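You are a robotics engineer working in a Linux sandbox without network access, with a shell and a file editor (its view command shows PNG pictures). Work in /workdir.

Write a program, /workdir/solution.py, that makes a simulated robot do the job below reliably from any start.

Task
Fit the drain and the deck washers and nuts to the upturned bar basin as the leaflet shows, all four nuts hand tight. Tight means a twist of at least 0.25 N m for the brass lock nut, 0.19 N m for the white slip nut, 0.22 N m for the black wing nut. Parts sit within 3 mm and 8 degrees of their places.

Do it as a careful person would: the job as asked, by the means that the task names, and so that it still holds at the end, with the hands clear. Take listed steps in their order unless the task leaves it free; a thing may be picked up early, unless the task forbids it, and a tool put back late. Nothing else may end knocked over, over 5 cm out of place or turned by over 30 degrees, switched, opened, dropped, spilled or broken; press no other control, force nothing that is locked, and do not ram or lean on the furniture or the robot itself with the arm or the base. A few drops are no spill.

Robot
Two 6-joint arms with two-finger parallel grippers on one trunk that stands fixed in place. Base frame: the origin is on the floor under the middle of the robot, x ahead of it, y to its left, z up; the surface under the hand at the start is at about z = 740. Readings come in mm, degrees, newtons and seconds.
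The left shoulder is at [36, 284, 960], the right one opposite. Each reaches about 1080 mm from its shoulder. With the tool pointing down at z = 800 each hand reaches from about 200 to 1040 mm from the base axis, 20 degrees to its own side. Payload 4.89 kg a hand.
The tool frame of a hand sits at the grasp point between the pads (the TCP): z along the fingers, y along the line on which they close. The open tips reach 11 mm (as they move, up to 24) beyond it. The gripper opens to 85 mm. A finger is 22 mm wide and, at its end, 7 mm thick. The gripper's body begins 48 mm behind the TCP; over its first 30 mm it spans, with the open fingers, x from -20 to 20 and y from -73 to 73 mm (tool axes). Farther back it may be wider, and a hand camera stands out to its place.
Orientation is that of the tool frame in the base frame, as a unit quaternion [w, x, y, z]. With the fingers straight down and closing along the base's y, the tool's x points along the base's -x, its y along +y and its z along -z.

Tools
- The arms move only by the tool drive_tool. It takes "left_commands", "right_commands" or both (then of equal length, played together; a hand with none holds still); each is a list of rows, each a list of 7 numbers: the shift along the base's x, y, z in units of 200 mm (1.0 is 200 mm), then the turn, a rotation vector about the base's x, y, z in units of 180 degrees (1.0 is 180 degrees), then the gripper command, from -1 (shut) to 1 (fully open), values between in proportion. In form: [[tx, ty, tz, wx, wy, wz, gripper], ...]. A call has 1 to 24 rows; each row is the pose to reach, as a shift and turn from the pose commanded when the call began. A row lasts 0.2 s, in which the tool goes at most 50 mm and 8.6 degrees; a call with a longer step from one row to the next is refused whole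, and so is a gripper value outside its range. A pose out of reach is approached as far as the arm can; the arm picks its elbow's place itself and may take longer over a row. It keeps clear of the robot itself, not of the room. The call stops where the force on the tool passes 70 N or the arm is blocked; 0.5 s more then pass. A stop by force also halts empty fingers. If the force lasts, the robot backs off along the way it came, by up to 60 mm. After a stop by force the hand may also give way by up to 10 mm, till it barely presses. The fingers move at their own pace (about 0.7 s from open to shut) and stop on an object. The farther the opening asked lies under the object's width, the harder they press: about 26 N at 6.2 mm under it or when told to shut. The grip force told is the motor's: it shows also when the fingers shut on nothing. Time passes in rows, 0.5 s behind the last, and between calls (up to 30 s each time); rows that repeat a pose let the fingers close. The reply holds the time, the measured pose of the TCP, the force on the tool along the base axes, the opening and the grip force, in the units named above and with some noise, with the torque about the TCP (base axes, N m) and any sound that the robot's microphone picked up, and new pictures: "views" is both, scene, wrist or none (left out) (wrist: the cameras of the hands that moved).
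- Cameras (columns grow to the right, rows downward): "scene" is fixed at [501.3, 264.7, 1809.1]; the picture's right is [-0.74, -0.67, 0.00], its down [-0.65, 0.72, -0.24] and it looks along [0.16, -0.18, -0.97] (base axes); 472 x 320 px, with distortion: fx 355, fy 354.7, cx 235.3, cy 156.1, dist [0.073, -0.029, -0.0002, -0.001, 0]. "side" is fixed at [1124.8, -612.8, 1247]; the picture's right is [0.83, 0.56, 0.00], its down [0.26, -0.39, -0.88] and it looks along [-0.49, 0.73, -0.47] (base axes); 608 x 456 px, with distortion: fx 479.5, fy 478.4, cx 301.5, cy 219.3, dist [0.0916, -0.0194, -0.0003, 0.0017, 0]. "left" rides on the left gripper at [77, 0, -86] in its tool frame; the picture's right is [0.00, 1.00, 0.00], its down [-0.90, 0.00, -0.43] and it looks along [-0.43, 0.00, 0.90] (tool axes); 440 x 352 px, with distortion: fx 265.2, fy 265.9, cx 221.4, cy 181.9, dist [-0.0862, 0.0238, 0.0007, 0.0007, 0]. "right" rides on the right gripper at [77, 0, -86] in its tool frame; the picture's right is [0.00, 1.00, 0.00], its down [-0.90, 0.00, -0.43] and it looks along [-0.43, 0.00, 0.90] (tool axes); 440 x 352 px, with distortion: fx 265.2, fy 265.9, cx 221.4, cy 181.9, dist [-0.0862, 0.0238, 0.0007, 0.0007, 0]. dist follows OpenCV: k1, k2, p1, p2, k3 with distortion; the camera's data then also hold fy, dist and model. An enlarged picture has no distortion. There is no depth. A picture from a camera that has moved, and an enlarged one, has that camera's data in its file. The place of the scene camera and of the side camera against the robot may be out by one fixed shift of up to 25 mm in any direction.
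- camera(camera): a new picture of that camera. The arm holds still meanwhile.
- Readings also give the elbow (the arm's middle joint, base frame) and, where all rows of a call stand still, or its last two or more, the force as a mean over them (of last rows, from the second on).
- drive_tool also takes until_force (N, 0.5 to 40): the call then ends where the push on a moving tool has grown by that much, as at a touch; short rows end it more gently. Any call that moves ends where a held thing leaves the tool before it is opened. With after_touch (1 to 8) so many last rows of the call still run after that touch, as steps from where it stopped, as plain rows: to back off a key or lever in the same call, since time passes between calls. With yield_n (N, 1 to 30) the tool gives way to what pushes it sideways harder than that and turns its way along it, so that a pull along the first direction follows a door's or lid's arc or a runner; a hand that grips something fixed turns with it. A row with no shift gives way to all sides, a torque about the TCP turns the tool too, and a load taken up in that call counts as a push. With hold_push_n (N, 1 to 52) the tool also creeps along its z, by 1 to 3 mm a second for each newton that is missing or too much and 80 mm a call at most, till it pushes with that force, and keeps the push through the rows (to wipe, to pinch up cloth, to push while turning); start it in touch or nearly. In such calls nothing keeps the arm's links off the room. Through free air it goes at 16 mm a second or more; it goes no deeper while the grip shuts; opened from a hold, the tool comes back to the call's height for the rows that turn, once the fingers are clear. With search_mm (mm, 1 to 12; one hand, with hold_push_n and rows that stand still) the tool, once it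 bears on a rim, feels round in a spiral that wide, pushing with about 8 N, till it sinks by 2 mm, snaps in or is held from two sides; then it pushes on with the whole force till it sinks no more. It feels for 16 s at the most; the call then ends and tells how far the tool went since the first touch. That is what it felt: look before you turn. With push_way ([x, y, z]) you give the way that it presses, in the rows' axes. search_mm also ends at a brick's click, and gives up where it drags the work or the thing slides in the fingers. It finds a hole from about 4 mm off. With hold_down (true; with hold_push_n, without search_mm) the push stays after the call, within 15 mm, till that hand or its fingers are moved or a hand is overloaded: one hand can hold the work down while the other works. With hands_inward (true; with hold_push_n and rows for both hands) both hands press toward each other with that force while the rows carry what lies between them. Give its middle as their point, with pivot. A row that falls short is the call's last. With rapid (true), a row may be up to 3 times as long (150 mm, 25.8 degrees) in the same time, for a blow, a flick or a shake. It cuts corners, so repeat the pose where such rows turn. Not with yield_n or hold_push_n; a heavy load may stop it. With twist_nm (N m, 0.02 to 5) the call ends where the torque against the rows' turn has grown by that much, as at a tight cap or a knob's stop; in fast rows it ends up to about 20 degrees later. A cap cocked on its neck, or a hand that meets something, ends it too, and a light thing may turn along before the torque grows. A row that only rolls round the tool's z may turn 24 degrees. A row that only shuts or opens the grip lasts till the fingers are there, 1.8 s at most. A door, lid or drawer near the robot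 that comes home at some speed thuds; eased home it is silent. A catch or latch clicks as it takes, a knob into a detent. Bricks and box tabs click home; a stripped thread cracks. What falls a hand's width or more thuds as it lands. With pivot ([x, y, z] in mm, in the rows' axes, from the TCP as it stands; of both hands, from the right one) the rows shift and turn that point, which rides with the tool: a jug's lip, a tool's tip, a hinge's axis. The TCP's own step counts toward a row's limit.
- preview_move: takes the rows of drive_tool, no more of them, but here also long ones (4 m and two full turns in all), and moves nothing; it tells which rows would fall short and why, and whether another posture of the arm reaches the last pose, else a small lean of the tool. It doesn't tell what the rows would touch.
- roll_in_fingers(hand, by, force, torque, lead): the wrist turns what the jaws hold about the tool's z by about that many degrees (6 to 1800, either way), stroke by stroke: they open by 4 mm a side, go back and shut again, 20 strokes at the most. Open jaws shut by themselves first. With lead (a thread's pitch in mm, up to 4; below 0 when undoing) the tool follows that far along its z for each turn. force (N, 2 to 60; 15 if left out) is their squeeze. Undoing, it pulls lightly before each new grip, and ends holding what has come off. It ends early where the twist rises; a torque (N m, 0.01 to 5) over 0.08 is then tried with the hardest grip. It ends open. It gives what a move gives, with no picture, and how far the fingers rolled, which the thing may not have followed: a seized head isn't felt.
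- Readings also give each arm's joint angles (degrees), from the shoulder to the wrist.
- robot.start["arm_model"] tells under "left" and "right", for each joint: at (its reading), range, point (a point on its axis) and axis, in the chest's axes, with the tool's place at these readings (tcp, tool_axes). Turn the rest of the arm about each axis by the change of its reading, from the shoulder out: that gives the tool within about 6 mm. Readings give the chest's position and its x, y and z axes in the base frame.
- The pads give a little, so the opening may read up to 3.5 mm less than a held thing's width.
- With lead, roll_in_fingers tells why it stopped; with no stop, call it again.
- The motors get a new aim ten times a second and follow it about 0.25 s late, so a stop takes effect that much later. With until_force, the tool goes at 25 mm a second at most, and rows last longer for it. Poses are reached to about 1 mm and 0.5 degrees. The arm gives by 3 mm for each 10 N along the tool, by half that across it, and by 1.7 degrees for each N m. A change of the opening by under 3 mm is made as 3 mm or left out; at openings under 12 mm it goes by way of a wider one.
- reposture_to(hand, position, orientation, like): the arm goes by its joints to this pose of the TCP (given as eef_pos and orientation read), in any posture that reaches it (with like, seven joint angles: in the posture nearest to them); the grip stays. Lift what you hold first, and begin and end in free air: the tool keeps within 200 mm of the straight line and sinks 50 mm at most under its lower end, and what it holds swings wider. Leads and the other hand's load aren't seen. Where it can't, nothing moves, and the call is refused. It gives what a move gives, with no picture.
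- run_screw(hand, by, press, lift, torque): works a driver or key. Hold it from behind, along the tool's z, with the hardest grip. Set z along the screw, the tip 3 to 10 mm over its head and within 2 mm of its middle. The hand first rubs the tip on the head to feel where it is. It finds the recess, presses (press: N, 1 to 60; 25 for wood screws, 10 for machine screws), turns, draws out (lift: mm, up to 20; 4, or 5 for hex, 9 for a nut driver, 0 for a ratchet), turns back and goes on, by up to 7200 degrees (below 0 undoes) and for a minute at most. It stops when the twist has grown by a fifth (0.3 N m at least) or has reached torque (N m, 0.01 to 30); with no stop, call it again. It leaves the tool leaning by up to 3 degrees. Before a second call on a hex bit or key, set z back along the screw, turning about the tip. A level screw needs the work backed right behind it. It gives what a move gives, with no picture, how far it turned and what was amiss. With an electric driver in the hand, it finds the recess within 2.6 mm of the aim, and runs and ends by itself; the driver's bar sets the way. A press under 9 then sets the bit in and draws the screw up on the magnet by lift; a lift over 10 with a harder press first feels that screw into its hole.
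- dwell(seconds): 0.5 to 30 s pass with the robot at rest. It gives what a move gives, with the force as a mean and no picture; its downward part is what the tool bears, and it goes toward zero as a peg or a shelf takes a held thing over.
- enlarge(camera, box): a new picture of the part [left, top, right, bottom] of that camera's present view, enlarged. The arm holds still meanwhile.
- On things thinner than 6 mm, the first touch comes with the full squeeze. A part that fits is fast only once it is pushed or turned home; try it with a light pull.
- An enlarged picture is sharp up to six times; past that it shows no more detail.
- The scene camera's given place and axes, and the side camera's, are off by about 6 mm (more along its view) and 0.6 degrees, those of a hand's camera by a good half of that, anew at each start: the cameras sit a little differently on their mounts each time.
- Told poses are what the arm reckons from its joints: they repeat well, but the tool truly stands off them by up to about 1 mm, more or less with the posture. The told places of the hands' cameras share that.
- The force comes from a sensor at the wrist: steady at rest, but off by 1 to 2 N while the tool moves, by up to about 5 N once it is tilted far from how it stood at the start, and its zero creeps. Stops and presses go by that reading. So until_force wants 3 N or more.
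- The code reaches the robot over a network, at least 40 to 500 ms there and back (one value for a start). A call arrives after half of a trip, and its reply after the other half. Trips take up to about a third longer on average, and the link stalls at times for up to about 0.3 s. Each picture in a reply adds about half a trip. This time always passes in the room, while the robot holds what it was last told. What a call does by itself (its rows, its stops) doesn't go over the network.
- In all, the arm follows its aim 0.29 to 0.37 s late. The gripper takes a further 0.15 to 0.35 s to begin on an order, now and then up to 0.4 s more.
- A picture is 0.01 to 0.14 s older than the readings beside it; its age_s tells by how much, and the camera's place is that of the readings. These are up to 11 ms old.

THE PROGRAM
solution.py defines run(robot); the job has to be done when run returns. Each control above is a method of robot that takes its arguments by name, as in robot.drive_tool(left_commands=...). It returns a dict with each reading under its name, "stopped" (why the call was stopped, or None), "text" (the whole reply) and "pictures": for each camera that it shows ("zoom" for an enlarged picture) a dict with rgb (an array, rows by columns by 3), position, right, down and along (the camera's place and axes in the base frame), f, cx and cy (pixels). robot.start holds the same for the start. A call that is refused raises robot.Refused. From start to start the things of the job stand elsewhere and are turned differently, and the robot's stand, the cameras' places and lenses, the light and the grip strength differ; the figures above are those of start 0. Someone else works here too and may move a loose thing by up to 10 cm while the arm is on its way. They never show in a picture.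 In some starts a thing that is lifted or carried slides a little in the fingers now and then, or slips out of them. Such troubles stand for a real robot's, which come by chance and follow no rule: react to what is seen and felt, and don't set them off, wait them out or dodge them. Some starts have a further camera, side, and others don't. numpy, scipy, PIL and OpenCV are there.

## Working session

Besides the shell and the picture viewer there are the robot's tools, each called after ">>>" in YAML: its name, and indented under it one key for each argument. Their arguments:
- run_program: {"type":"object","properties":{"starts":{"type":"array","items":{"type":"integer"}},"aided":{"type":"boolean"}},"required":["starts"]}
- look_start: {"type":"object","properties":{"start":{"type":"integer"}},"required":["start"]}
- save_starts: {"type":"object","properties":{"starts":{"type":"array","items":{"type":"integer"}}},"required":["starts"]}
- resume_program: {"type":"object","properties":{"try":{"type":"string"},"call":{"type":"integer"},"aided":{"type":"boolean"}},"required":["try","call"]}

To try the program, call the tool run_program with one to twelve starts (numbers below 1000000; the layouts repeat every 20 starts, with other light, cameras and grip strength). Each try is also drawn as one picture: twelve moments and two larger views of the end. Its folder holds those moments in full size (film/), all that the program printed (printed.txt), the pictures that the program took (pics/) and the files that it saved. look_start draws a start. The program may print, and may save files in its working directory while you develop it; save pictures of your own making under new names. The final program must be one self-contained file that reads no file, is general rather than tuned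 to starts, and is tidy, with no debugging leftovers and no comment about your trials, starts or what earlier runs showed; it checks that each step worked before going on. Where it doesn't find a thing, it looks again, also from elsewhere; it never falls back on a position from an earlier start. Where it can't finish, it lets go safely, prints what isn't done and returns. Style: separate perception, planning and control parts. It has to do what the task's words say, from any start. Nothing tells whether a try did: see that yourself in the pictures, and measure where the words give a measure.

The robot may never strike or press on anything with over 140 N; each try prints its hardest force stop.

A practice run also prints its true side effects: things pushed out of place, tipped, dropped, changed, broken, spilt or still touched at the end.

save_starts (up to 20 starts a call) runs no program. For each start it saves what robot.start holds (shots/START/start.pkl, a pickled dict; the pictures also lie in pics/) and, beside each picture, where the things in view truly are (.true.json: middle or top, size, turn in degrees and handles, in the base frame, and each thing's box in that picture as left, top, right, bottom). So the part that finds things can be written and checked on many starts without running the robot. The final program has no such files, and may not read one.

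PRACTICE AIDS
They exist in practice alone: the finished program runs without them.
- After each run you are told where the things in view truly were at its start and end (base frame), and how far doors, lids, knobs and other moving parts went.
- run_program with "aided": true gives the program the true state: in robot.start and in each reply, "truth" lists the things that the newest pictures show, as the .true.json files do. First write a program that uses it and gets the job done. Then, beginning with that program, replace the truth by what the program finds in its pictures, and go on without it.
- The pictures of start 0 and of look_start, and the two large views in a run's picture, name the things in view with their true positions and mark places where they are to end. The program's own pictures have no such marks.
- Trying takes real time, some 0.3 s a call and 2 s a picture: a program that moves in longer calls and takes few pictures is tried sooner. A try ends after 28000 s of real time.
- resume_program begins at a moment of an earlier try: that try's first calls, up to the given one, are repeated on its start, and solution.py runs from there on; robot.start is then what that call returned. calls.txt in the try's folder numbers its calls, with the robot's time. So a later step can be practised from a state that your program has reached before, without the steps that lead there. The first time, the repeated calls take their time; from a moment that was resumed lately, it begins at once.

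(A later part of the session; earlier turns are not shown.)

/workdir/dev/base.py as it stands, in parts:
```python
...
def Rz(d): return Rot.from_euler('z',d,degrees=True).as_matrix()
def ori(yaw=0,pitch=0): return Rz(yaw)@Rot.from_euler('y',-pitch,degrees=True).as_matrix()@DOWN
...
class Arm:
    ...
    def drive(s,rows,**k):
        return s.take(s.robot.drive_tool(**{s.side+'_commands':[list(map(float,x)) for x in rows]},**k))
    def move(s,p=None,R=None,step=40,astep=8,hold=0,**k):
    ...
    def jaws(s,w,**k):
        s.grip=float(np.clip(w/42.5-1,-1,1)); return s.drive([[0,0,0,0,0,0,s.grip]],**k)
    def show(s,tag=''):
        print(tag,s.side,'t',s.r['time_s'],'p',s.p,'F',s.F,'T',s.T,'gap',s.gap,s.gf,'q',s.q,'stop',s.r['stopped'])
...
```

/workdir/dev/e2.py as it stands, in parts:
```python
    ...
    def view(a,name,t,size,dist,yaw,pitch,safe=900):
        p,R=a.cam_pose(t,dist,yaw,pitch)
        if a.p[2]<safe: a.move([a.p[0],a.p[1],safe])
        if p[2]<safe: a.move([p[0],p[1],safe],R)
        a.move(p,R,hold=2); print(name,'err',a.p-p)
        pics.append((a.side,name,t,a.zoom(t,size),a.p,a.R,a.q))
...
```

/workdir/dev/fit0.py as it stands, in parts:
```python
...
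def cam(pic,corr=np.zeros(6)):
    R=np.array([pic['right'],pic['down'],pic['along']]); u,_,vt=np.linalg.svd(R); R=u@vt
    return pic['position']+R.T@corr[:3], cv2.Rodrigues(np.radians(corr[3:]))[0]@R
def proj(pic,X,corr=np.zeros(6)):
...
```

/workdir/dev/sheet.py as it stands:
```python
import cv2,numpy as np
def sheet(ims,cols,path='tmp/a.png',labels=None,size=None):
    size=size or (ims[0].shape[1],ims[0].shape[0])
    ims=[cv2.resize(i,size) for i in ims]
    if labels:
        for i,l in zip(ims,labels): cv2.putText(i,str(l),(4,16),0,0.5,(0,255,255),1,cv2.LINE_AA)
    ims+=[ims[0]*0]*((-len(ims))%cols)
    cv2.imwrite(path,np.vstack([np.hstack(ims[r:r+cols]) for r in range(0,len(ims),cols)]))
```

```bash
mkdir -p /workdir/src; cd /workdir/src; cat > 00_head.py <<'E'
"""Fit the deck washers, the wing nuts and the drain to an upturned bar basin, as its leaflet shows.

The file has five parts: the catalogue of things, geometry, perception, planning and control,
and at the end the job that ties them together.  Lengths are in mm and angles in degrees.
"""
from dataclasses import dataclass, field

import cv2
import numpy as np
from scipy.optimize import least_squares

# ======================================================================================
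# Catalogue
# ======================================================================================

TABLE_Z = 740.0
RAIL_HEIGHT, RAIL_HALF_WIDTH = 12.0, 14.0


@dataclass(frozen=True, eq=False)
class Kind:
    """A round thing.  Its place is the middle of its top face."""
    name: str
    edges: tuple            # radii of the edges of the top face
    face: float             # a radius at which the face shows its colour
    tint: str
    height: float
    radius: float           # where it is widest
    width: float = 0.0      # where it is gripped
    depth: float = 0.0      # how far the finger tips go below the top face
    on_rail: bool = False


DECK_WASHER = Kind("steel deck washer", (21.0, 11.1), 16.0, "steel", 2.0, 21.0, 42.0, 6.0, True)
WING_NUT = Kind("black wing nut", (15.0, 10.9), 13.0, "black", 36.0, 22.0, 30.0, 16.0)
GASKET = Kind("black drain gasket", (29.0, 23.45), 26.2, "black", 4.0, 29.0, 58.0, 7.5, True)
RED_RING = Kind("red friction ring", (29.0, 23.5), 26.2, "red", 2.0, 29.0, 58.0, 6.0, True)
LOCK_NUT = Kind("brass lock nut", (28.5, 24.4), 26.4, "brass", 13.0, 29.5, 57.0, 9.5)
TAIL_WASHER = Kind("white tailpiece washer", (15.0, 12.9), 14.0, "white", 12.0, 18.0, 30.0, 6.0)
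TAILPIECE = Kind("chrome tailpiece", (18.4, 16.4), 17.4, "chrome", 100.0, 21.0, 37.0, 28.0)
SLIP_NUT = Kind("white slip nut", (27.0, 19.4), 23.2, "white", 17.0, 28.0, 54.0, 12.0)
DRAIN = Kind("drain", (12.9,), 16.0, "steel bore", 161.0, 22.5)
SHANK = Kind("tap shank", (6.45,), 8.2, "brass bore", 36.0, 10.5)

E
cat > 10_geometry.py <<'E'

# ======================================================================================
# Geometry
# ======================================================================================

UP = np.array([0.0, 0.0, 1.0])


def unit(vector):
    vector = np.asarray(vector, float)
    return vector / np.linalg.norm(vector, axis=-1, keepdims=True)


def rotation(rotvec):
    return cv2.Rodrigues(np.radians(np.asarray(rotvec, float)))[0]


def rotvec_of(matrix):
    return np.degrees(cv2.Rodrigues(np.ascontiguousarray(matrix, float))[0].ravel())


def angle_between(a, b):
    return float(np.degrees(np.arctan2(np.linalg.norm(np.cross(a, b)), np.dot(a, b))))


def swing(a, b):
    """The smallest rotation that takes direction a to direction b."""
    normal = np.cross(a, b)
    if np.linalg.norm(normal) < 1e-9:
        return np.eye(3)
    return rotation(unit(normal) * angle_between(a, b))


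def heading(vector):
    return float(np.degrees(np.arctan2(vector[1], vector[0])))


def direction(yaw):
    return np.array([np.cos(np.radians(yaw)), np.sin(np.radians(yaw)), 0.0])


def wrap(angle, period=360.0):
    return (angle + period / 2) % period - period / 2


def flat_distance(a, b):
    return float(np.hypot(a[0] - b[0], a[1] - b[1]))


def tool_axes(yaw, pitch=0.0):
    """The tool pointing down, its fingers raised by pitch toward yaw, its camera trailing."""
    return rotation(yaw * UP) @ rotation([0.0, -pitch, 0.0]) @ np.diag([-1.0, 1.0, -1.0])


@dataclass(frozen=True, eq=False)
class Pose:
    """A frame: its origin and its axes (as columns) in the base frame."""
    p: np.ndarray
    R: np.ndarray

    def to_base(self, points):
        return np.asarray(points, float) @ self.R.T + self.p

    def to_local(self, points):
        return (np.asarray(points, float) - self.p) @ self.R

    def shifted(self, by):
        return Pose(self.p + by, self.R)

    def turned(self, matrix, about):
        return Pose(about + matrix @ (self.p - about), matrix @ self.R)

    @property
    def yaw(self):
        return heading(self.R[:, 1]) - 90.0

E
cat > 20_perception.py <<'E'

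# ======================================================================================
# Perception
# ======================================================================================

@dataclass(eq=False)
class Ring:
    """A round thing as it was seen: the middle and the outward normal of its top face."""
    kind: Kind
    centre: np.ndarray
    axis: np.ndarray = field(default_factory=UP.copy)
    support: float = 0.0    # the share of its edges that the picture shows

    @property
    def foot(self):
        return self.centre - self.kind.height * self.axis

    @property
    def tilt(self):
        return angle_between(self.axis, UP)

    def circle(self, radius, count=96, below=0.0):
        """Points and tangents of a circle about its axis."""
        turn = np.linspace(0.0, 2 * np.pi, count, endpoint=False)
        frame = swing(UP, self.axis)
        spokes = np.c_[np.cos(turn), np.sin(turn), 0 * turn] @ frame.T
        return self.centre - below * self.axis + radius * spokes, np.cross(self.axis, spokes)


class View:
    """An enlarged (hence undistorted) picture and the place of its camera."""

    def __init__(self, picture, correction=np.zeros(6)):
        left, _, right = np.linalg.svd(np.array([picture["right"], picture["down"], picture["along"]]).T)
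        self.told = Pose(np.array(picture["position"], float), left @ right)
        self.focal = float(picture["f"])
        self.middle = np.array([picture["cx"], picture["cy"]], float)
        self.rgb = np.asarray(picture["rgb"], np.float32)
        self.correct(correction)
        smooth = cv2.GaussianBlur(np.sqrt(self.rgb + 4.0), (0, 0), 1.0)
        self.slopes = [cv2.Sobel(smooth, cv2.CV_32F, dx, 1 - dx) / 8 for dx in (1, 0)]
        self.grain = max(0.012, float(np.median(np.linalg.norm(self.slopes[0], axis=2))))

    def correct(self, correction):
        """Apply a shift and a turn of the camera on its mount."""
        self.camera = Pose(self.told.to_base(correction[:3]), self.told.R @ rotation(correction[3:]))

    def project(self, points):
        local = self.camera.to_local(points)
        return local[..., :2] / np.maximum(local[..., 2:], 1.0) * self.focal + self.middle

    def on_level(self, pixels, z):
        """Where the rays of these pixels meet a level plane."""
        rays = np.c_[(np.asarray(pixels, float) - self.middle) / self.focal, np.ones(len(pixels))] @ self.camera.R.T
        return self.camera.p + rays * ((z - self.camera.p[2]) / np.minimum(rays[:, 2:], -0.2))

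    def shows(self, pixels, margin=2.0):
        size = np.array(self.rgb.shape[1::-1]) - 1
        return np.all((pixels >= margin) & (pixels <= size - margin), axis=-1)

    def pixels_per_mm(self, point):
        return self.focal / np.linalg.norm(point - self.camera.p)

    @staticmethod
    def sample(image, pixels):
        grid = np.ascontiguousarray(pixels, np.float32)
        values = cv2.remap(image, grid if grid.ndim == 3 else grid[None], None, cv2.INTER_LINEAR,
                           borderMode=cv2.BORDER_REPLICATE)
        return values if grid.ndim == 3 else values[0]

    def colour_at(self, points):
        return np.median(self.sample(self.rgb, self.project(points)), axis=0) + 2.0

    def slope_along(self, pixels, normals):
        """The colour gradient at these pixels, in the given directions."""
        return sum(self.sample(self.slopes[i], pixels) * normals[..., i, None] for i in range(2))

    def outline(self, ring):
        """Pixels of the ring's edges, and the edges' normals in the picture."""
        points, tangents = map(np.vstack, zip(*(ring.circle(radius) for radius in ring.kind.edges)))
        pixels = self.project(points)
        along = unit(self.project(points + 0.01 * tangents) - pixels + 1e-12)
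        return pixels, np.c_[along[:, 1], -along[:, 0]]


def edge_points(view, ring, reach):
    """For points round the ring's edges, the strongest edge within reach (pixels) in the picture."""
    pixels, normals = view.outline(ring)
    steps = np.linspace(-reach, reach, 21)
    strength = np.linalg.norm(view.slope_along(pixels[:, None] + steps[:, None] * normals[:, None],
                                               normals[:, None]), axis=2)
    peaks = (strength[:, 1:-1] >= strength[:, :-2]) & (strength[:, 1:-1] > strength[:, 2:])
    best = np.argmax(peaks * strength[:, 1:-1] * (1 - 0.5 * (steps[1:-1] / reach) ** 2), axis=1) + 1
    rows = np.arange(len(pixels))
    before, peak, after = (strength[rows, best + k] for k in (-1, 0, 1))
    offset = steps[best] + (steps[1] - steps[0]) * 0.5 * (before - after) / np.minimum(before - 2 * peak + after, -1e-9)
    found = pixels + np.clip(offset, -reach, reach)[:, None] * normals
    across = np.linalg.norm(view.slope_along(found, normals[:, ::-1] * [1, -1]), axis=1)
    good = peaks[rows, best - 1] & (peak > 2.5 * view.grain) & (across < 0.6 * peak) & view.shows(pixels, reach)
    return found, normals, good


def edge_misses(view, ring, edges):
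    found, normals, good = edges
    points = np.vstack([ring.circle(radius)[0] for radius in ring.kind.edges])
    return ((view.project(points) - found) * normals).sum(axis=1)[good]


def fit_ring(view, guess, level_doubt=5.0, tilt_doubt=0.01, reach=1.5):
    """Pull a ring onto its edges in the picture.  The doubts say how far its height (along its
    axis) and its tilt may be from the guess; reach (mm) how far its edges may be."""
    frame = swing(UP, guess.axis)
    scale = view.pixels_per_mm(guess.centre)
    noise = max(0.4, 0.1 * scale)

    def ring_at(x):
        return Ring(guess.kind, guess.centre + frame @ x[:3], frame @ rotation([x[3], x[4], 0.0]) @ UP)

    x = np.zeros(5)
    prior = np.diag(1 / np.array([20.0, 20.0, level_doubt, tilt_doubt, tilt_doubt]) ** 2)
    for share in (1.0, 1.0, 0.7, 0.5, 0.4):
        window = max(2.0, reach * share * scale)
        edges = edge_points(view, ring_at(x), window)
        if edges[2].sum() < 12:
            return Ring(guess.kind, guess.centre, guess.axis)
        misses = edge_misses(view, ring_at(x), edges)
        jacobian = np.array([edge_misses(view, ring_at(x + 0.01 * e), edges) - misses for e in np.eye(5)]).T / 0.01
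        step = np.zeros(5)
        for width in (0.5 * window, 0.25 * window, max(noise, 0.15 * window)):
            weights = 0.1 / noise ** 2 / (1 + ((misses + jacobian @ step) / width) ** 2) ** 2
            step = -np.linalg.solve(jacobian.T @ (weights[:, None] * jacobian) + prior,
                                    jacobian.T @ (weights * misses) + prior @ x)
        x = x + step
    ring = ring_at(x)
    edges = edge_points(view, ring, max(2.0, 0.6 * scale))
    ring.support = float(np.sum(np.abs(edge_misses(view, ring, edges)) < max(0.7, 0.3 * scale)) / len(edges[2]))
    return ring


def tint_matches(view, ring):
    """Whether the ring's face has the colour of its kind."""
    kind = ring.kind
    red, green, blue = view.colour_at(ring.circle(kind.face, 48)[0])
    around = view.colour_at(ring.circle(kind.radius + 7.0, 48)[0])[1]
    bore = view.colour_at(ring.circle(0.7 * kind.edges[-1], 48)[0])
    grey = blue > 0.72 * red
    yellow = blue < 0.55 * green and red < 1.6 * green
    dark_bore = bore[1] < 0.7 * green and bore[2] > 0.65 * bore[0]
    return {"black": grey and green < 0.62 * around,
            "white": grey and green > 0.85 * around,
            "steel": grey and green > 0.4 * around,
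            "red": red > 1.6 * green,
            "brass": yellow,
            "chrome": bore[1] < 1.1 * around,
            "steel bore": grey and dark_bore,
            "brass bore": yellow and dark_bore}[kind.tint]


def ring_peaks(view, guess, span, count):
    """Places in the guess's plane, within span of it, where the picture has edges like the ring's."""
    cell = float(np.clip(0.8 / view.pixels_per_mm(guess.centre), 0.35, 0.9))
    half = int((span + guess.kind.edges[0] + 3) / cell)
    frame = swing(UP, guess.axis)
    across, down = np.meshgrid(*[np.arange(-half, half + 1) * cell] * 2)
    pixels = view.project(guess.centre + across[..., None] * frame[:, 0] + down[..., None] * frame[:, 1])
    plane = cv2.GaussianBlur(np.sqrt(view.sample(view.rgb, pixels) + 4.0), (0, 0), 0.9)
    dx, dy = (cv2.Sobel(plane, cv2.CV_32F, i, 1 - i) / 8 for i in (1, 0))
    doubled = np.dstack([(dx * dx - dy * dy).sum(axis=2), 2 * (dx * dy).sum(axis=2)])
    doubled *= (view.shows(pixels) / (np.linalg.norm(doubled, axis=2) + (3 * view.grain) ** 2))[..., None]

    size = int((guess.kind.edges[0] + 3) / cell)
    x, y = np.meshgrid(*[np.arange(-size, size + 1) * cell] * 2)
    band = sum(np.exp(-0.5 * ((np.hypot(x, y) - radius) / 0.5) ** 2) / radius for radius in guess.kind.edges)
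    turn = 2 * np.arctan2(y, x)
    score = sum(cv2.filter2D(doubled[..., i], -1, (band * wave(turn) / band.sum()).astype(np.float32))
                for i, wave in enumerate((np.cos, np.sin)))
    score[np.hypot(across, down) > span] = 0
    rings = []
    for _ in range(count):
        row, column = np.unravel_index(np.argmax(score), score.shape)
        if score[row, column] < 0.2:
            break
        centre = guess.centre + across[row, column] * frame[:, 0] + down[row, column] * frame[:, 1]
        rings.append(Ring(guess.kind, centre, guess.axis, float(score[row, column])))
        cv2.circle(score, (int(column), int(row)), int(0.4 * guess.kind.edges[0] / cell), 0, -1)
    return rings

E
cd ../dev; cat > t_survey.py <<'E'
import sys,glob,pickle,time
exec(''.join(open(f).read() for f in sorted(glob.glob('/workdir/src/[012]*.py'))))
from sheet import sheet
KINDS=[DECK_WASHER,WING_NUT,GASKET,RED_RING,LOCK_NUT,TAIL_WASHER,TAILPIECE,SLIP_NUT,DRAIN,SHANK]
def true_rings(T):
    out=[]
    for t in T:
        if 'basin' in t['name']:
            c=np.array(t['centre'])*[1,1,0]; u=direction(t['yaw']-90); v=direction(t['yaw'])
            out+=[('drain',c-42*u+901*UP)]+[('tap shank',c+124.7*u+k*75*v+776*UP) for k in (-1,1)]
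        else: out.append((t['name'],np.array(t['centre'])+UP*t['size'][2]/2))
    return out
if __name__=='__main__':
  rows=[]; t0=time.time()
  for f in sorted(glob.glob('runs/00[56]_start*/pics.pkl')):
    P,T=pickle.load(open(f,'rb')); TR=true_rings(T)
    for pi,(side,t,pic,*_) in enumerate(P):
        v=View(pic)
        for k in KINDS:
            z=TABLE_Z+k.height+(12 if k.on_rail else 0)
            mid=v.on_level([[220,176]],z)[0]
            hit=set()
            for r in ring_peaks(v,Ring(k,mid),280,5):
                g=fit_ring(v,r,6,8)
                d=[(flat_distance(c,g.centre),i) for i,(n,c) in enumerate(TR) if n==k.name]
                ok=bool(d) and min(d)[0]<11
                if ok: hit.add(min(d)[1])
                rows.append((f[14:17],pi,k.name,ok,r.support,g.support,tint_matches(v,g),g.centre,g.tilt,v.colour_at(g.circle(k.face,48)[0]),v.colour_at(g.circle(k.radius+7,48)[0]),v.colour_at(g.circle(.7*k.edges[-1],48)[0]),v.shows(v.outline(g)[0]).mean()))
            for i,(n,c) in enumerate(TR):
                if n==k.name and i not in hit and v.shows(v.outline(Ring(k,c))[0],5).all(): print('miss',f[14:17],pi,n,c.round())
  print(time.time()-t0); pickle.dump(rows,open('tmp/rows.pkl','wb'))
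E
python3 t_survey.py; cat > t_rows.py <<'E'
import pickle,numpy as np
np.set_printoptions(precision=2,suppress=True,linewidth=200)
rows=pickle.load(open('tmp/rows.pkl','rb'))
for n in sorted({r[2] for r in rows}):
    T=[r for r in rows if r[2]==n and r[3] and r[12]>.99]; F=[r for r in rows if r[2]==n and not r[3]]
    print(n,len(T),'true peak',np.sort([r[4] for r in T])[:4],'sup',np.sort([r[5] for r in T])[:5],'tintfail',[(r[0],r[1],r[9].round(),r[10].round(),r[11].round()) for r in T if not r[6]][:3])
    print('     false sup (tint ok)',[(r[0],r[1],round(r[4],2),round(r[5],2)) for r in sorted(F,key=lambda r:-r[5]) if r[6]][:5],' any',np.sort([r[5] for r in F])[::-1][:3])
E
python3 t_rows.py
```

```text
397.34763765335083
black drain gasket 31 true peak [0.24 0.27 0.28 0.33] sup [0.15 0.15 0.22 0.28 0.31] tintfail [('102', 0, array([107.,  85.,  60.], dtype=float32), array([115.,  94.,  64.], dtype=float32), array([70., 56., 38.], dtype=float32)), ('106', 0, array([111.,  86.,  55.], dtype=float32), array([117.,  91.,  58.], dtype=float32), array([73., 56., 34.], dtype=float32)), ('110', 0, array([72., 57., 38.], dtype=float32), array([92., 75., 55.], dtype=float32), array([51., 39., 29.], dtype=float32))]
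     false sup (tint ok) [('111', 1, 0.29, 0.29), ('111', 1, 0.38, 0.26), ('113', 4, 0.3, 0.26)]  any [0.89 0.88 0.84]
black wing nut 97 true peak [0.31 0.32 0.32 0.34] sup [0.19 0.2  0.21 0.22 0.23] tintfail [('107', 6, array([46., 53., 59.], dtype=float32), array([96., 84., 58.], dtype=float32), array([10.,  8.,  6.], dtype=float32)), ('112', 3, array([37., 31., 26.], dtype=float32), array([115.,  95.,  67.], dtype=float32), array([16., 12., 10.], dtype=float32)), ('112', 6, array([53., 55., 57.], dtype=float32), array([108.,  87.,  55.], dtype=float32), array([9., 7., 5.], dtype=float32))]
     false sup (tint ok) [('110', 2, 0.34, 0.48), ('109', 1, 0.42, 0.47), ('117', 3, 0.41, 0.47), ('114', 6, 0.36, 0.46), ('102', 5, 0.42, 0.44)]  any [0.77 0.75 0.69]
brass lock nut 46 true peak [0.28 0.32 0.34 0.35] sup [0.2  0.21 0.22 0.23 0.25] tintfail [('100', 2, array([73., 58., 32.], dtype=float32), array([105.,  86.,  56.], dtype=float32), array([76., 60., 36.], dtype=float32)), ('101', 2, array([77., 63., 41.], dtype=float32), array([104.,  86.,  52.], dtype=float32), array([76., 61., 38.], dtype=float32)), ('101', 2, array([85., 69., 43.], dtype=float32), array([104.,  85.,  53.], dtype=float32), array([78., 64., 39.], dtype=float32))]
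     false sup (tint ok) [('119', 3, 0.55, 0.41), ('100', 2, 0.63, 0.41), ('106', 1, 0.66, 0.28), ('106', 1, 0.38, 0.2)]  any [0.69 0.67 0.66]
chrome tailpiece 21 true peak [0.37 0.39 0.76 0.77] sup [0.2  0.22 0.46 0.5  0.51] tintfail []
     false sup (tint ok) [('113', 3, 0.8, 0.67), ('114', 0, 0.8, 0.62), ('111', 2, 0.69, 0.61), ('110', 3, 0.74, 0.61), ('115', 3, 0.83, 0.61)]  any [0.67 0.62 0.61]
drain 20 true peak [0.34 0.34 0.36 0.37] sup [0.19 0.24 0.25 0.29 0.29] tintfail []
     false sup (tint ok) [('107', 6, 0.61, 0.67), ('102', 4, 0.82, 0.65), ('107', 6, 0.62, 0.54), ('102', 4, 0.62, 0.52), ('118', 7, 0.55, 0.48)]  any [1.   1.   0.99]
red friction ring 23 true peak [0.25 0.27 0.31 0.32] sup [0.21 0.22 0.23 0.26 0.56] tintfail [('104', 0, array([107.,  68.,  46.], dtype=float32), array([118.,  76.,  51.], dtype=float32), array([115.,  58.,  42.], dtype=float32)), ('110', 0, array([90., 61., 43.], dtype=float32), array([113.,  71.,  51.], dtype=float32), array([112.,  56.,  45.], dtype=float32)), ('117', 0, array([101.,  68.,  49.], dtype=float32), array([122.,  84.,  59.], dtype=float32), array([125.,  60.,  48.], dtype=float32))]
     false sup (tint ok) [('111', 0, 0.28, 0.25)]  any [0.86 0.85 0.85]
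steel deck washer 50 true peak [0.3  0.31 0.31 0.32] sup [0.15 0.21 0.25 0.27 0.28] tintfail [('104', 7, array([104.,  87.,  60.], dtype=float32), array([99., 78., 50.], dtype=float32), array([109., 107., 106.], dtype=float32)), ('111', 7, array([89., 76., 54.], dtype=float32), array([103.,  83.,  51.], dtype=float32), array([107., 109., 107.], dtype=float32)), ('112', 7, array([92., 74., 48.], dtype=float32), array([120., 108.,  73.], dtype=float32), array([128., 131., 134.], dtype=float32))]
     false sup (tint ok) [('100', 3, 0.58, 0.59), ('105', 5, 0.59, 0.59), ('106', 1, 0.61, 0.59), ('111', 3, 0.5, 0.59), ('115', 0, 0.75, 0.59)]  any [0.59 0.59 0.59]
tap shank 157 true peak [0.56 0.6  0.6  0.61] sup [0.19 0.19 0.21 0.22 0.24] tintfail [('102', 0, array([63., 55., 34.], dtype=float32), array([80., 82., 83.], dtype=float32), array([27., 25., 22.], dtype=float32)), ('102', 0, array([63., 55., 34.], dtype=float32), array([80., 82., 83.], dtype=float32), array([27., 25., 22.], dtype=float32)), ('102', 0, array([67., 62., 50.], dtype=float32), array([80., 81., 82.], dtype=float32), array([33., 28., 23.], dtype=float32))]
     false sup (tint ok) []  any [0.86 0.84 0.81]
white slip nut 48 true peak [0.33 0.34 0.34 0.36] sup [0.15 0.15 0.16 0.17 0.17] tintfail [('100', 6, array([77., 64., 43.], dtype=float32), array([97., 82., 58.], dtype=float32), array([58., 48., 32.], dtype=float32)), ('101', 4, array([96., 75., 46.], dtype=float32), array([121.,  98.,  65.], dtype=float32), array([90., 84., 77.], dtype=float32)), ('102', 4, array([85., 75., 61.], dtype=float32), array([109.,  98.,  73.], dtype=float32), array([74., 72., 66.], dtype=float32))]
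     false sup (tint ok) [('114', 6, 0.61, 0.53), ('102', 6, 0.58, 0.5), ('101', 1, 0.37, 0.39), ('100', 7, 0.5, 0.37), ('103', 1, 0.42, 0.36)]  any [0.66 0.56 0.55]
white tailpiece washer 95 true peak [0.39 0.4  0.41 0.44] sup [0.19 0.2  0.21 0.23 0.23] tintfail [('100', 0, array([99., 88., 69.], dtype=float32), array([115.,  96.,  66.], dtype=float32), array([87., 82., 74.], dtype=float32)), ('100', 0, array([77., 70., 63.], dtype=float32), array([112.,  92.,  62.], dtype=float32), array([86., 87., 82.], dtype=float32)), ('101', 3, array([75., 66., 52.], dtype=float32), array([101.,  82.,  51.], dtype=float32), array([58., 47., 33.], dtype=float32))]
     false sup (tint ok) [('103', 0, 0.48, 0.38), ('112', 1, 0.44, 0.38), ('117', 1, 0.39, 0.37), ('100', 3, 0.56, 0.35), ('104', 1, 0.45, 0.35)]  any [0.44 0.44 0.43]
```

```bash
cd /workdir/dev; cat > t_rows.py <<'E'
import pickle,numpy as np
np.set_printoptions(precision=2,suppress=True,linewidth=220)
rows=pickle.load(open('tmp/rows.pkl','rb'))
for n in sorted({r[2] for r in rows}):
    T=sorted([r for r in rows if r[2]==n and r[3] and r[12]>.99],key=lambda r:-r[5]); B=[]
    for r in T:
        if not any(b[:2]==r[:2] and np.linalg.norm(b[7]-r[7])<25 for b in B): B.append(r)
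    B=B[::-1]
    print(n,len(B),'min peak',np.sort([r[4] for r in B])[:4],'sup',[(r[0],r[1],round(r[5],2)) for r in B[:5]])
    print('    tintfail',[(r[0],r[1],r[9].astype(int).tolist(),r[10].astype(int).tolist(),r[11].astype(int).tolist()) for r in B if not r[6]][:5])
    f=np.array([[r[9][0]/r[9][1],r[9][2]/r[9][1],r[9][1]/r[10][1],r[11][1]/r[9][1],r[11][1]/r[10][1],r[11][2]/r[11][0]] for r in B]); print('    r/g b/g g/ar bore/g bore/ar boreb/r',f.min(0),f.max(0))
E
python3 t_rows.py
```

```text
black drain gasket 25 min peak [0.8  0.81 0.82 0.83] sup [('111', 0, 0.53), ('116', 3, 0.59), ('116', 0, 0.6), ('117', 0, 0.61), ('110', 0, 0.61)]
    tintfail []
    r/g b/g g/ar bore/g bore/ar boreb/r [0.93 0.9  0.31 1.92 0.62 0.45] [1.15 1.1  0.35 2.72 0.86 0.58]
black wing nut 42 min peak [0.32 0.74 0.77 0.77] sup [('118', 5, 0.22), ('112', 3, 0.5), ('102', 0, 0.55), ('106', 1, 0.67), ('117', 7, 0.67)]
    tintfail [('112', 6, [52, 54, 56], [108, 87, 55], [8, 6, 5]), ('107', 6, [46, 52, 59], [95, 83, 58], [10, 8, 5])]
    r/g b/g g/ar bore/g bore/ar boreb/r [0.88 0.99 0.41 0.08 0.04 0.39] [1.07 1.13 0.63 0.33 0.16 1.27]
brass lock nut 21 min peak [0.55 0.57 0.66 0.67] sup [('105', 3, 0.45), ('106', 2, 0.48), ('102', 3, 0.5), ('103', 3, 0.57), ('118', 3, 0.64)]
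    tintfail [('107', 3, [148, 132, 75], [109, 95, 68], [80, 69, 49]), ('105', 0, [174, 150, 82], [105, 84, 56], [64, 52, 36])]
    r/g b/g g/ar bore/g bore/ar boreb/r [1.12 0.31 0.55 0.35 0.59 0.41] [1.54 0.57 1.77 1.35 0.75 0.63]
chrome tailpiece 19 min peak [0.76 0.77 0.79 0.79] sup [('116', 4, 0.46), ('113', 7, 0.5), ('117', 4, 0.51), ('100', 1, 0.51), ('115', 6, 0.53)]
    tintfail []
    r/g b/g g/ar bore/g bore/ar boreb/r [0.98 0.75 0.37 0.34 0.28 0.42] [1.23 0.99 1.24 1.22 0.66 0.82]
drain 12 min peak [0.84 0.85 0.87 0.91] sup [('119', 1, 1.0), ('118', 1, 1.0), ('114', 6, 1.0), ('112', 1, 1.0), ('111', 1, 1.0)]
    tintfail []
    r/g b/g g/ar bore/g bore/ar boreb/r [0.89 0.94 0.55 0.22 0.2  0.83] [1.06 1.08 1.08 0.49 0.4  1.17]
red friction ring 19 min peak [0.45 0.7  0.71 0.71] sup [('119', 3, 0.56), ('104', 3, 0.66), ('104', 0, 0.68), ('106', 0, 0.72), ('108', 3, 0.73)]
    tintfail []
    r/g b/g g/ar bore/g bore/ar boreb/r [1.9  0.74 0.65 1.01 0.66 0.46] [2.21 0.87 0.7  1.54 1.02 0.62]
steel deck washer 44 min peak [0.72 0.74 0.75 0.75] sup [('106', 7, 0.71), ('106', 7, 0.74), ('105', 7, 0.74), ('102', 7, 0.74), ('110', 7, 0.75)]
    tintfail []
    r/g b/g g/ar bore/g bore/ar boreb/r [0.89 0.94 0.6  0.25 0.48 0.43] [1.03 1.11 1.96 1.38 0.86 0.67]
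tap shank 48 min peak [0.68 0.7  0.72 0.73] sup [('119', 0, 0.45), ('104', 0, 0.47), ('105', 7, 0.52), ('102', 0, 0.53), ('116', 0, 0.64)]
    tintfail [('119', 0, [57, 47, 28], [87, 77, 67], [27, 21, 16]), ('104', 0, [63, 51, 30], [90, 90, 87], [23, 21, 18]), ('105', 7, [69, 59, 35], [114, 114, 112], [29, 27, 27]), ('102', 0, [66, 61, 49], [80, 80, 82], [32, 27, 22]), ('116', 0, [73, 60, 40], [107, 107, 106], [25, 23, 19])]
    r/g b/g g/ar bore/g bore/ar boreb/r [1.08 0.38 0.48 0.15 0.13 0.53] [1.27 0.81 1.16 0.63 0.35 1.07]
white slip nut 20 min peak [0.34 0.55 0.94 0.94] sup [('110', 5, 0.17), ('104', 5, 0.22), ('106', 5, 0.64), ('113', 6, 0.68), ('116', 6, 0.7)]
    tintfail [('110', 5, [94, 79, 57], [118, 98, 71], [74, 69, 66]), ('104', 5, [83, 66, 46], [113, 89, 60], [66, 52, 36])]
    r/g b/g g/ar bore/g bore/ar boreb/r [0.92 0.7  0.74 0.24 0.48 0.5 ] [1.27 1.03 2.19 0.87 0.7  0.9 ]
white tailpiece washer 26 min peak [0.65 0.85 0.86 0.87] sup [('101', 3, 0.36), ('103', 3, 0.42), ('102', 1, 0.45), ('107', 3, 0.46), ('106', 2, 0.46)]
    tintfail []
    r/g b/g g/ar bore/g bore/ar boreb/r [0.94 0.89 1.29 0.25 0.5  0.44] [1.11 1.03 2.05 0.47 0.77 0.8 ]
```

```bash
cd /workdir; cat > dev/e4.py <<'E'
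def run(robot):
    np.set_printoptions(precision=2,suppress=True,linewidth=200)
    A=Arm(robot,'right'); L=Arm(robot,'left')
    L.move([430,400,1100])
    A.move([560,-50,950]); p0=A.p.copy(); c=np.zeros(3)
    def rel(d,n=1,hold=0,**k):
        d=np.array(d,float); rows=[[*(d*(i+1)/n/200),0,0,0,A.grip] for i in range(n)]
        return A.drive(rows+[rows[-1]]*hold,**k)
    for d in [(10,0,0),(-10,0,0)]*5+[(0,0,0),(.2,0,0),(.2,0,0),(.2,0,0),(.2,0,0),(.4,0,0),(.4,0,0),(.6,0,0),(.6,0,0),(1,0,0),(1,0,0),(0,0,-2),(0,0,-2),(0,0,-2)]:
        rel(d); c+=d; print(d,A.p-p0-c)
    print('hold')
    for d in [(10,0,0),(-10,0,0)]*2:
        rel(d,2,3); c+=d; print(d,A.p-p0-c)
    A.jaws(0); A.show('shut')
    A.move([560,100,790]); A.show()
    r=rel([0,0,-30],24,until_force=4); A.show('deck'); print(r['text'][-300:])
    rel([0,0,0]); A.show('after zero row')
    rel([0,0,5]); A.show('up 5')
    # wall of the bowl, probed with tilted shut fingers
    u=Rz(-4.2)@[1,0,0]
    for z in (775,800,825,845,855,862):
        R=ori(-4.2,45); tip=np.array([650,97.5,z]); A.move(tip-24*R[:,2]-u*20+[0,0,10],R); A.move(tip-24*R[:,2],R)
        rel(u*36,24,until_force=3); corner=A.p+24*R[:,2]-11*R[:,0]
        print('wall z',corner[2].round(1),'from drain',((np.array([772.2,88.5,0])-corner)@u).round(1),A.F,A.r['stopped']); rel(-u*10)
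    A.move([600,88,950],ori())
    for x,y in ((735,88),(700,88),(690,88),(682,88),(772,-20),(772,-35)):
        A.move([x,y,905]); rel([0,0,-24],24,until_force=4); print('top',x,y,A.p[2]-24,A.F); rel([0,0,20])
    A.move([772,88,945]);  rel([0,0,-24],24,until_force=4); print('drain floor',A.p[2]-24,A.F); rel([0,0,20])
    A.move([772,-120,945]); A.move([820,-120,775]); rel([0,0,-24],24,until_force=4); print('table',A.p[2]-24,A.F); rel([0,0,200],5)
E
cat dev/base.py dev/e4.py > solution.py
```

```text
(no output)
```

>>> run_program:
  starts: [1]

```text
start 1: the program ran to its end; ended at 157 s after 85 calls; force stops 0; side effects: none; picture: runs/007_start1/film.png
truly, at the start (base frame, mm): upturned bar basin middle [730.0, 91.0, 822.0], turned -94.0 degrees; black drain gasket middle [600.0, 360.0, 754.0], turned -90.0 degrees; red friction ring middle [698.0, 358.0, 753.0], turned -88.0 degrees; white tailpiece washer middle [518.0, 303.0, 746.0], turned 131.0 degrees; chrome tailpiece middle [610.0, -204.0, 790.0], turned 140.0 degrees; steel deck washer middle [608.0, -130.0, 753.0], turned -90.0 degrees; steel deck washer middle [676.0, -130.0, 753.0], turned -90.0 degrees; brass lock nut middle [779.0, 513.0, 746.0], turned 179.0 degrees; white slip nut middle [633.0, -337.0, 748.0], turned -139.0 degrees; black wing nut middle [620.0, 507.0, 758.0], turned 54.0 degrees; black wing nut middle [748.0, -233.0, 758.0], turned -131.0 degrees
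truly, at the end (base frame, mm): upturned bar basin middle [730.0, 91.0, 822.0], turned -94.0 degrees; black drain gasket middle [600.0, 360.0, 754.0], turned -90.0 degrees; red friction ring middle [698.0, 358.0, 753.0], turned -88.0 degrees; white tailpiece washer middle [518.0, 303.0, 746.0], turned 131.0 degrees; chrome tailpiece middle [610.0, -204.0, 790.0], turned 140.0 degrees; steel deck washer middle [608.0, -130.0, 753.0], turned -90.0 degrees; steel deck washer middle [676.0, -130.0, 753.0], turned -90.0 degrees; brass lock nut middle [779.0, 513.0, 746.0], turned 179.0 degrees; white slip nut middle [633.0, -337.0, 748.0], turned -139.0 degrees; black wing nut middle [620.0, 507.0, 758.0], turned 54.0 degrees; black wing nut middle [748.0, -233.0, 758.0], turned -131.0 degrees; leaflet middle [1031.0, 99.0, 873.0], turned -89.0 degrees
gap 0.0 29.1 q [ 23.9  21.7   0.   93.8 115.6  90.2  23.8] stop None
 right t 42.4 p [559.7 100.9 790.2] F [-0.3  0.4  0.5] T [-0.03 -0.05  0.01] gap 0.0 28.6 q [ 35.6  43.9   0.   82.7 126.6  90.2  35.5] stop None
deck right t 46.5 p [559.9 100.6 772.9] F [-0.7 -0.5  1.6] T [ 0.06 -0.07  0.01] gap 0.0 28.5 q [ 35.5  45.3   0.   83.2 128.6  90.1  35.4] stop stopped in row 17 (right hand): the force on the tool changed by as much as was asked; the commanded pose now lies on the row's line, as far along as the tool got
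 about the tool's z of: [140.0, -210.0]
chest position: [0.1, 0.1, 959.8]
chest axes: [[1.0, 0.0, 0.0], [0.0, 1.0, 0.0], [0.0, 0.0, 1.0]]
stopped in row 17 (right hand): the force on the tool changed by as much as was asked; the commanded pose now lies on the row's line, as far along as the tool got
after zero row right t 47.6 p [559.9 100.6 772.9] F [-0.5 -0.2  0.8] T [ 0.03 -0.09  0.01] gap 0.0 28.9 q [ 35.5  45.3   0.   83.2 128.6  90.2  35.4] stop None
up 5 right t 48.7 p [559.7 100.3 777.8] F [-0.2  0.3 -0.2] T [-0.03 -0.05  0.01] gap 0.0 28.9 q [ 35.5  44.9   0.   83.1 128.   90.2  35.4] stop None
wall z 783.6 from drain 99.7 [-0.9 -0.4 -1.2] stopped in row 12 (right hand): the force on the tool changed by as much as was asked; the commanded pose now lies on the row's line, as far along as the tool got
wall z 807.5 from drain 98.1 [-1.  -0.1 -1. ] stopped in row 14 (right hand): the force on the tool changed by as much as was asked; the commanded pose now lies on the row's line, as far along as the tool got
wall z 832.6 from drain 96.9 [-1.2  0.  -0.8] stopped in row 14 (right hand): the force on the tool changed by as much as was asked; the commanded pose now lies on the row's line, as far along as the tool got
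wall z 853.4 from drain 93.7 [-0.7 -0.2 -0.4] stopped in row 16 (right hand): the force on the tool changed by as much as was asked; the commanded pose now lies on the row's line, as far along as the tool got
wall z 863.4 from drain 86.2 [-0.9 -0.1 -0.4] stopped in row 22 (right hand): the force on the tool changed by as much as was asked; the commanded pose now lies on the row's line, as far along as the tool got
wall z 870.1 from drain 79.7 [-1.7 -0.3 -0.2] None
top 735 88 868.9 [-0.1  0.6  0.8]
top 700 88 866.1 [-0.2  0.3  1.6]
top 690 88 865.0 [-0.2 -0.1  1.3]
top 682 88 864.4 [-0.2  0.8  0.9]
top 772 -20 864.7 [-1.   0.2  1.2]
top 772 -35 859.1 [-1.  -0.5  3. ]
drain floor 902.1 [-0.2  0.3  0.8]
table 740.7 [-0.5  0.3  1. ]
```

```bash
cd /workdir; head -n 50 $(ls -d runs/* | tail -1)/printed.txt | cut -c1-330
```

```text
(10, 0, 0) [ 0.8 -0.2  0.3]
(-10, 0, 0) [ 0.1 -0.4  0. ]
(10, 0, 0) [ 0.5 -0.1  0.2]
(-10, 0, 0) [ 0.9 -0.4  0.3]
(10, 0, 0) [ 0.5 -0.5  0.2]
(-10, 0, 0) [ 1.1 -0.8  0. ]
(10, 0, 0) [ 0.5 -0.6 -0.5]
(-10, 0, 0) [ 0.5 -0.4 -0.2]
(10, 0, 0) [ 0.4 -0.2 -0.1]
(-10, 0, 0) [ 1.  -0.3 -0.1]
(0, 0, 0) [ 1.  -0.3 -0.2]
(0.2, 0, 0) [ 0.8 -0.3 -0.2]
(0.2, 0, 0) [ 0.6 -0.3 -0.2]
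(0.2, 0, 0) [ 0.4 -0.3 -0.2]
(0.2, 0, 0) [ 0.2 -0.3 -0.2]
(0.4, 0, 0) [ 1.  -0.3 -0.4]
(0.4, 0, 0) [ 0.6 -0.3 -0.4]
(0.6, 0, 0) [ 0.7 -0.4 -0.2]
(0.6, 0, 0) [ 0.1 -0.4 -0.2]
(1, 0, 0) [ 0.3 -0.6 -0.2]
(1, 0, 0) [-0.1 -0.9 -0.2]
(0, 0, -2) [ 0.3  0.3 -0.3]
(0, 0, -2) [ 0.1 -0.5  0.2]
(0, 0, -2) [ 0.1 -0.4  0. ]
hold
(10, 0, 0) [ 0.4 -0.4  0.2]
(-10, 0, 0) [ 0.2 -0.4  0.1]
(10, 0, 0) [0.3 0.  0. ]
(-10, 0, 0) [ 0.7 -0.3 -0.1]
shut right t 40.3 p [565.  -50.3 944.2] F [-0.3  0.6  0.2] T [-0.08 -0.08 -0.02] gap 0.0 29.1 q [ 23.9  21.7   0.   93.8 115.6  90.2  23.8] stop None
 right t 42.4 p [559.7 100.9 790.2] F [-0.3  0.4  0.5] T [-0.03 -0.05  0.01] gap 0.0 28.6 q [ 35.6  43.9   0.   82.7 126.6  90.2  35.5] stop None
deck right t 46.5 p [559.9 100.6 772.9] F [-0.7 -0.5  1.6] T [ 0.06 -0.07  0.01] gap 0.0 28.5 q [ 35.5  45.3   0.   83.2 128.6  90.1  35.4] stop stopped in row 17 (right hand): the force on the tool changed by as much as was asked; the commanded pose now lies on the row's line, as far along as the tool got
 about the tool's z of: [140.0, -210.0]
chest position: [0.1, 0.1, 959.8]
chest axes: [[1.0, 0.0, 0.0], [0.0, 1.0, 0.0], [0.0, 0.0, 1.0]]
stopped in row 17 (right hand): the force on the tool changed by as much as was asked; the commanded pose now lies on the row's line, as far along as the tool got
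after zero row right t 47.6 p [559.9 100.6 772.9] F [-0.5 -0.2  0.8] T [ 0.03 -0.09  0.01] gap 0.0 28.9 q [ 35.5  45.3   0.   83.2 128.6  90.2  35.4] stop None
up 5 right t 48.7 p [559.7 100.3 777.8] F [-0.2  0.3 -0.2] T [-0.03 -0.05  0.01] gap 0.0 28.9 q [ 35.5  44.9   0.   83.1 128.   90.2  35.4] stop None
wall z 783.6 from drain 99.7 [-0.9 -0.4 -1.2] stopped in row 12 (right hand): the force on the tool changed by as much as was asked; the commanded pose now lies on the row's line, as far along as the tool got
wall z 807.5 from drain 98.1 [-1.  -0.1 -1. ] stopped in row 14 (right hand): the force on the tool changed by as much as was asked; the commanded pose now lies on the row's line, as far along as the tool got
wall z 832.6 from drain 96.9 [-1.2  0.  -0.8] stopped in row 14 (right hand): the force on the tool changed by as much as was asked; the commanded pose now lies on the row's line, as far along as the tool got
wall z 853.4 from drain 93.7 [-0.7 -0.2 -0.4] stopped in row 16 (right hand): the force on the tool changed by as much as was asked; the commanded pose now lies on the row's line, as far along as the tool got
wall z 863.4 from drain 86.2 [-0.9 -0.1 -0.4] stopped in row 22 (right hand): the force on the tool changed by as much as was asked; the commanded pose now lies on the row's line, as far along as the tool got
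wall z 870.1 from drain 79.7 [-1.7 -0.3 -0.2] None
top 735 88 868.9 [-0.1  0.6  0.8]
top 700 88 866.1 [-0.2  0.3  1.6]
top 690 88 865.0 [-0.2 -0.1  1.3]
top 682 88 864.4 [-0.2  0.8  0.9]
top 772 -20 864.7 [-1.   0.2  1.2]
top 772 -35 859.1 [-1.  -0.5  3. ]
```

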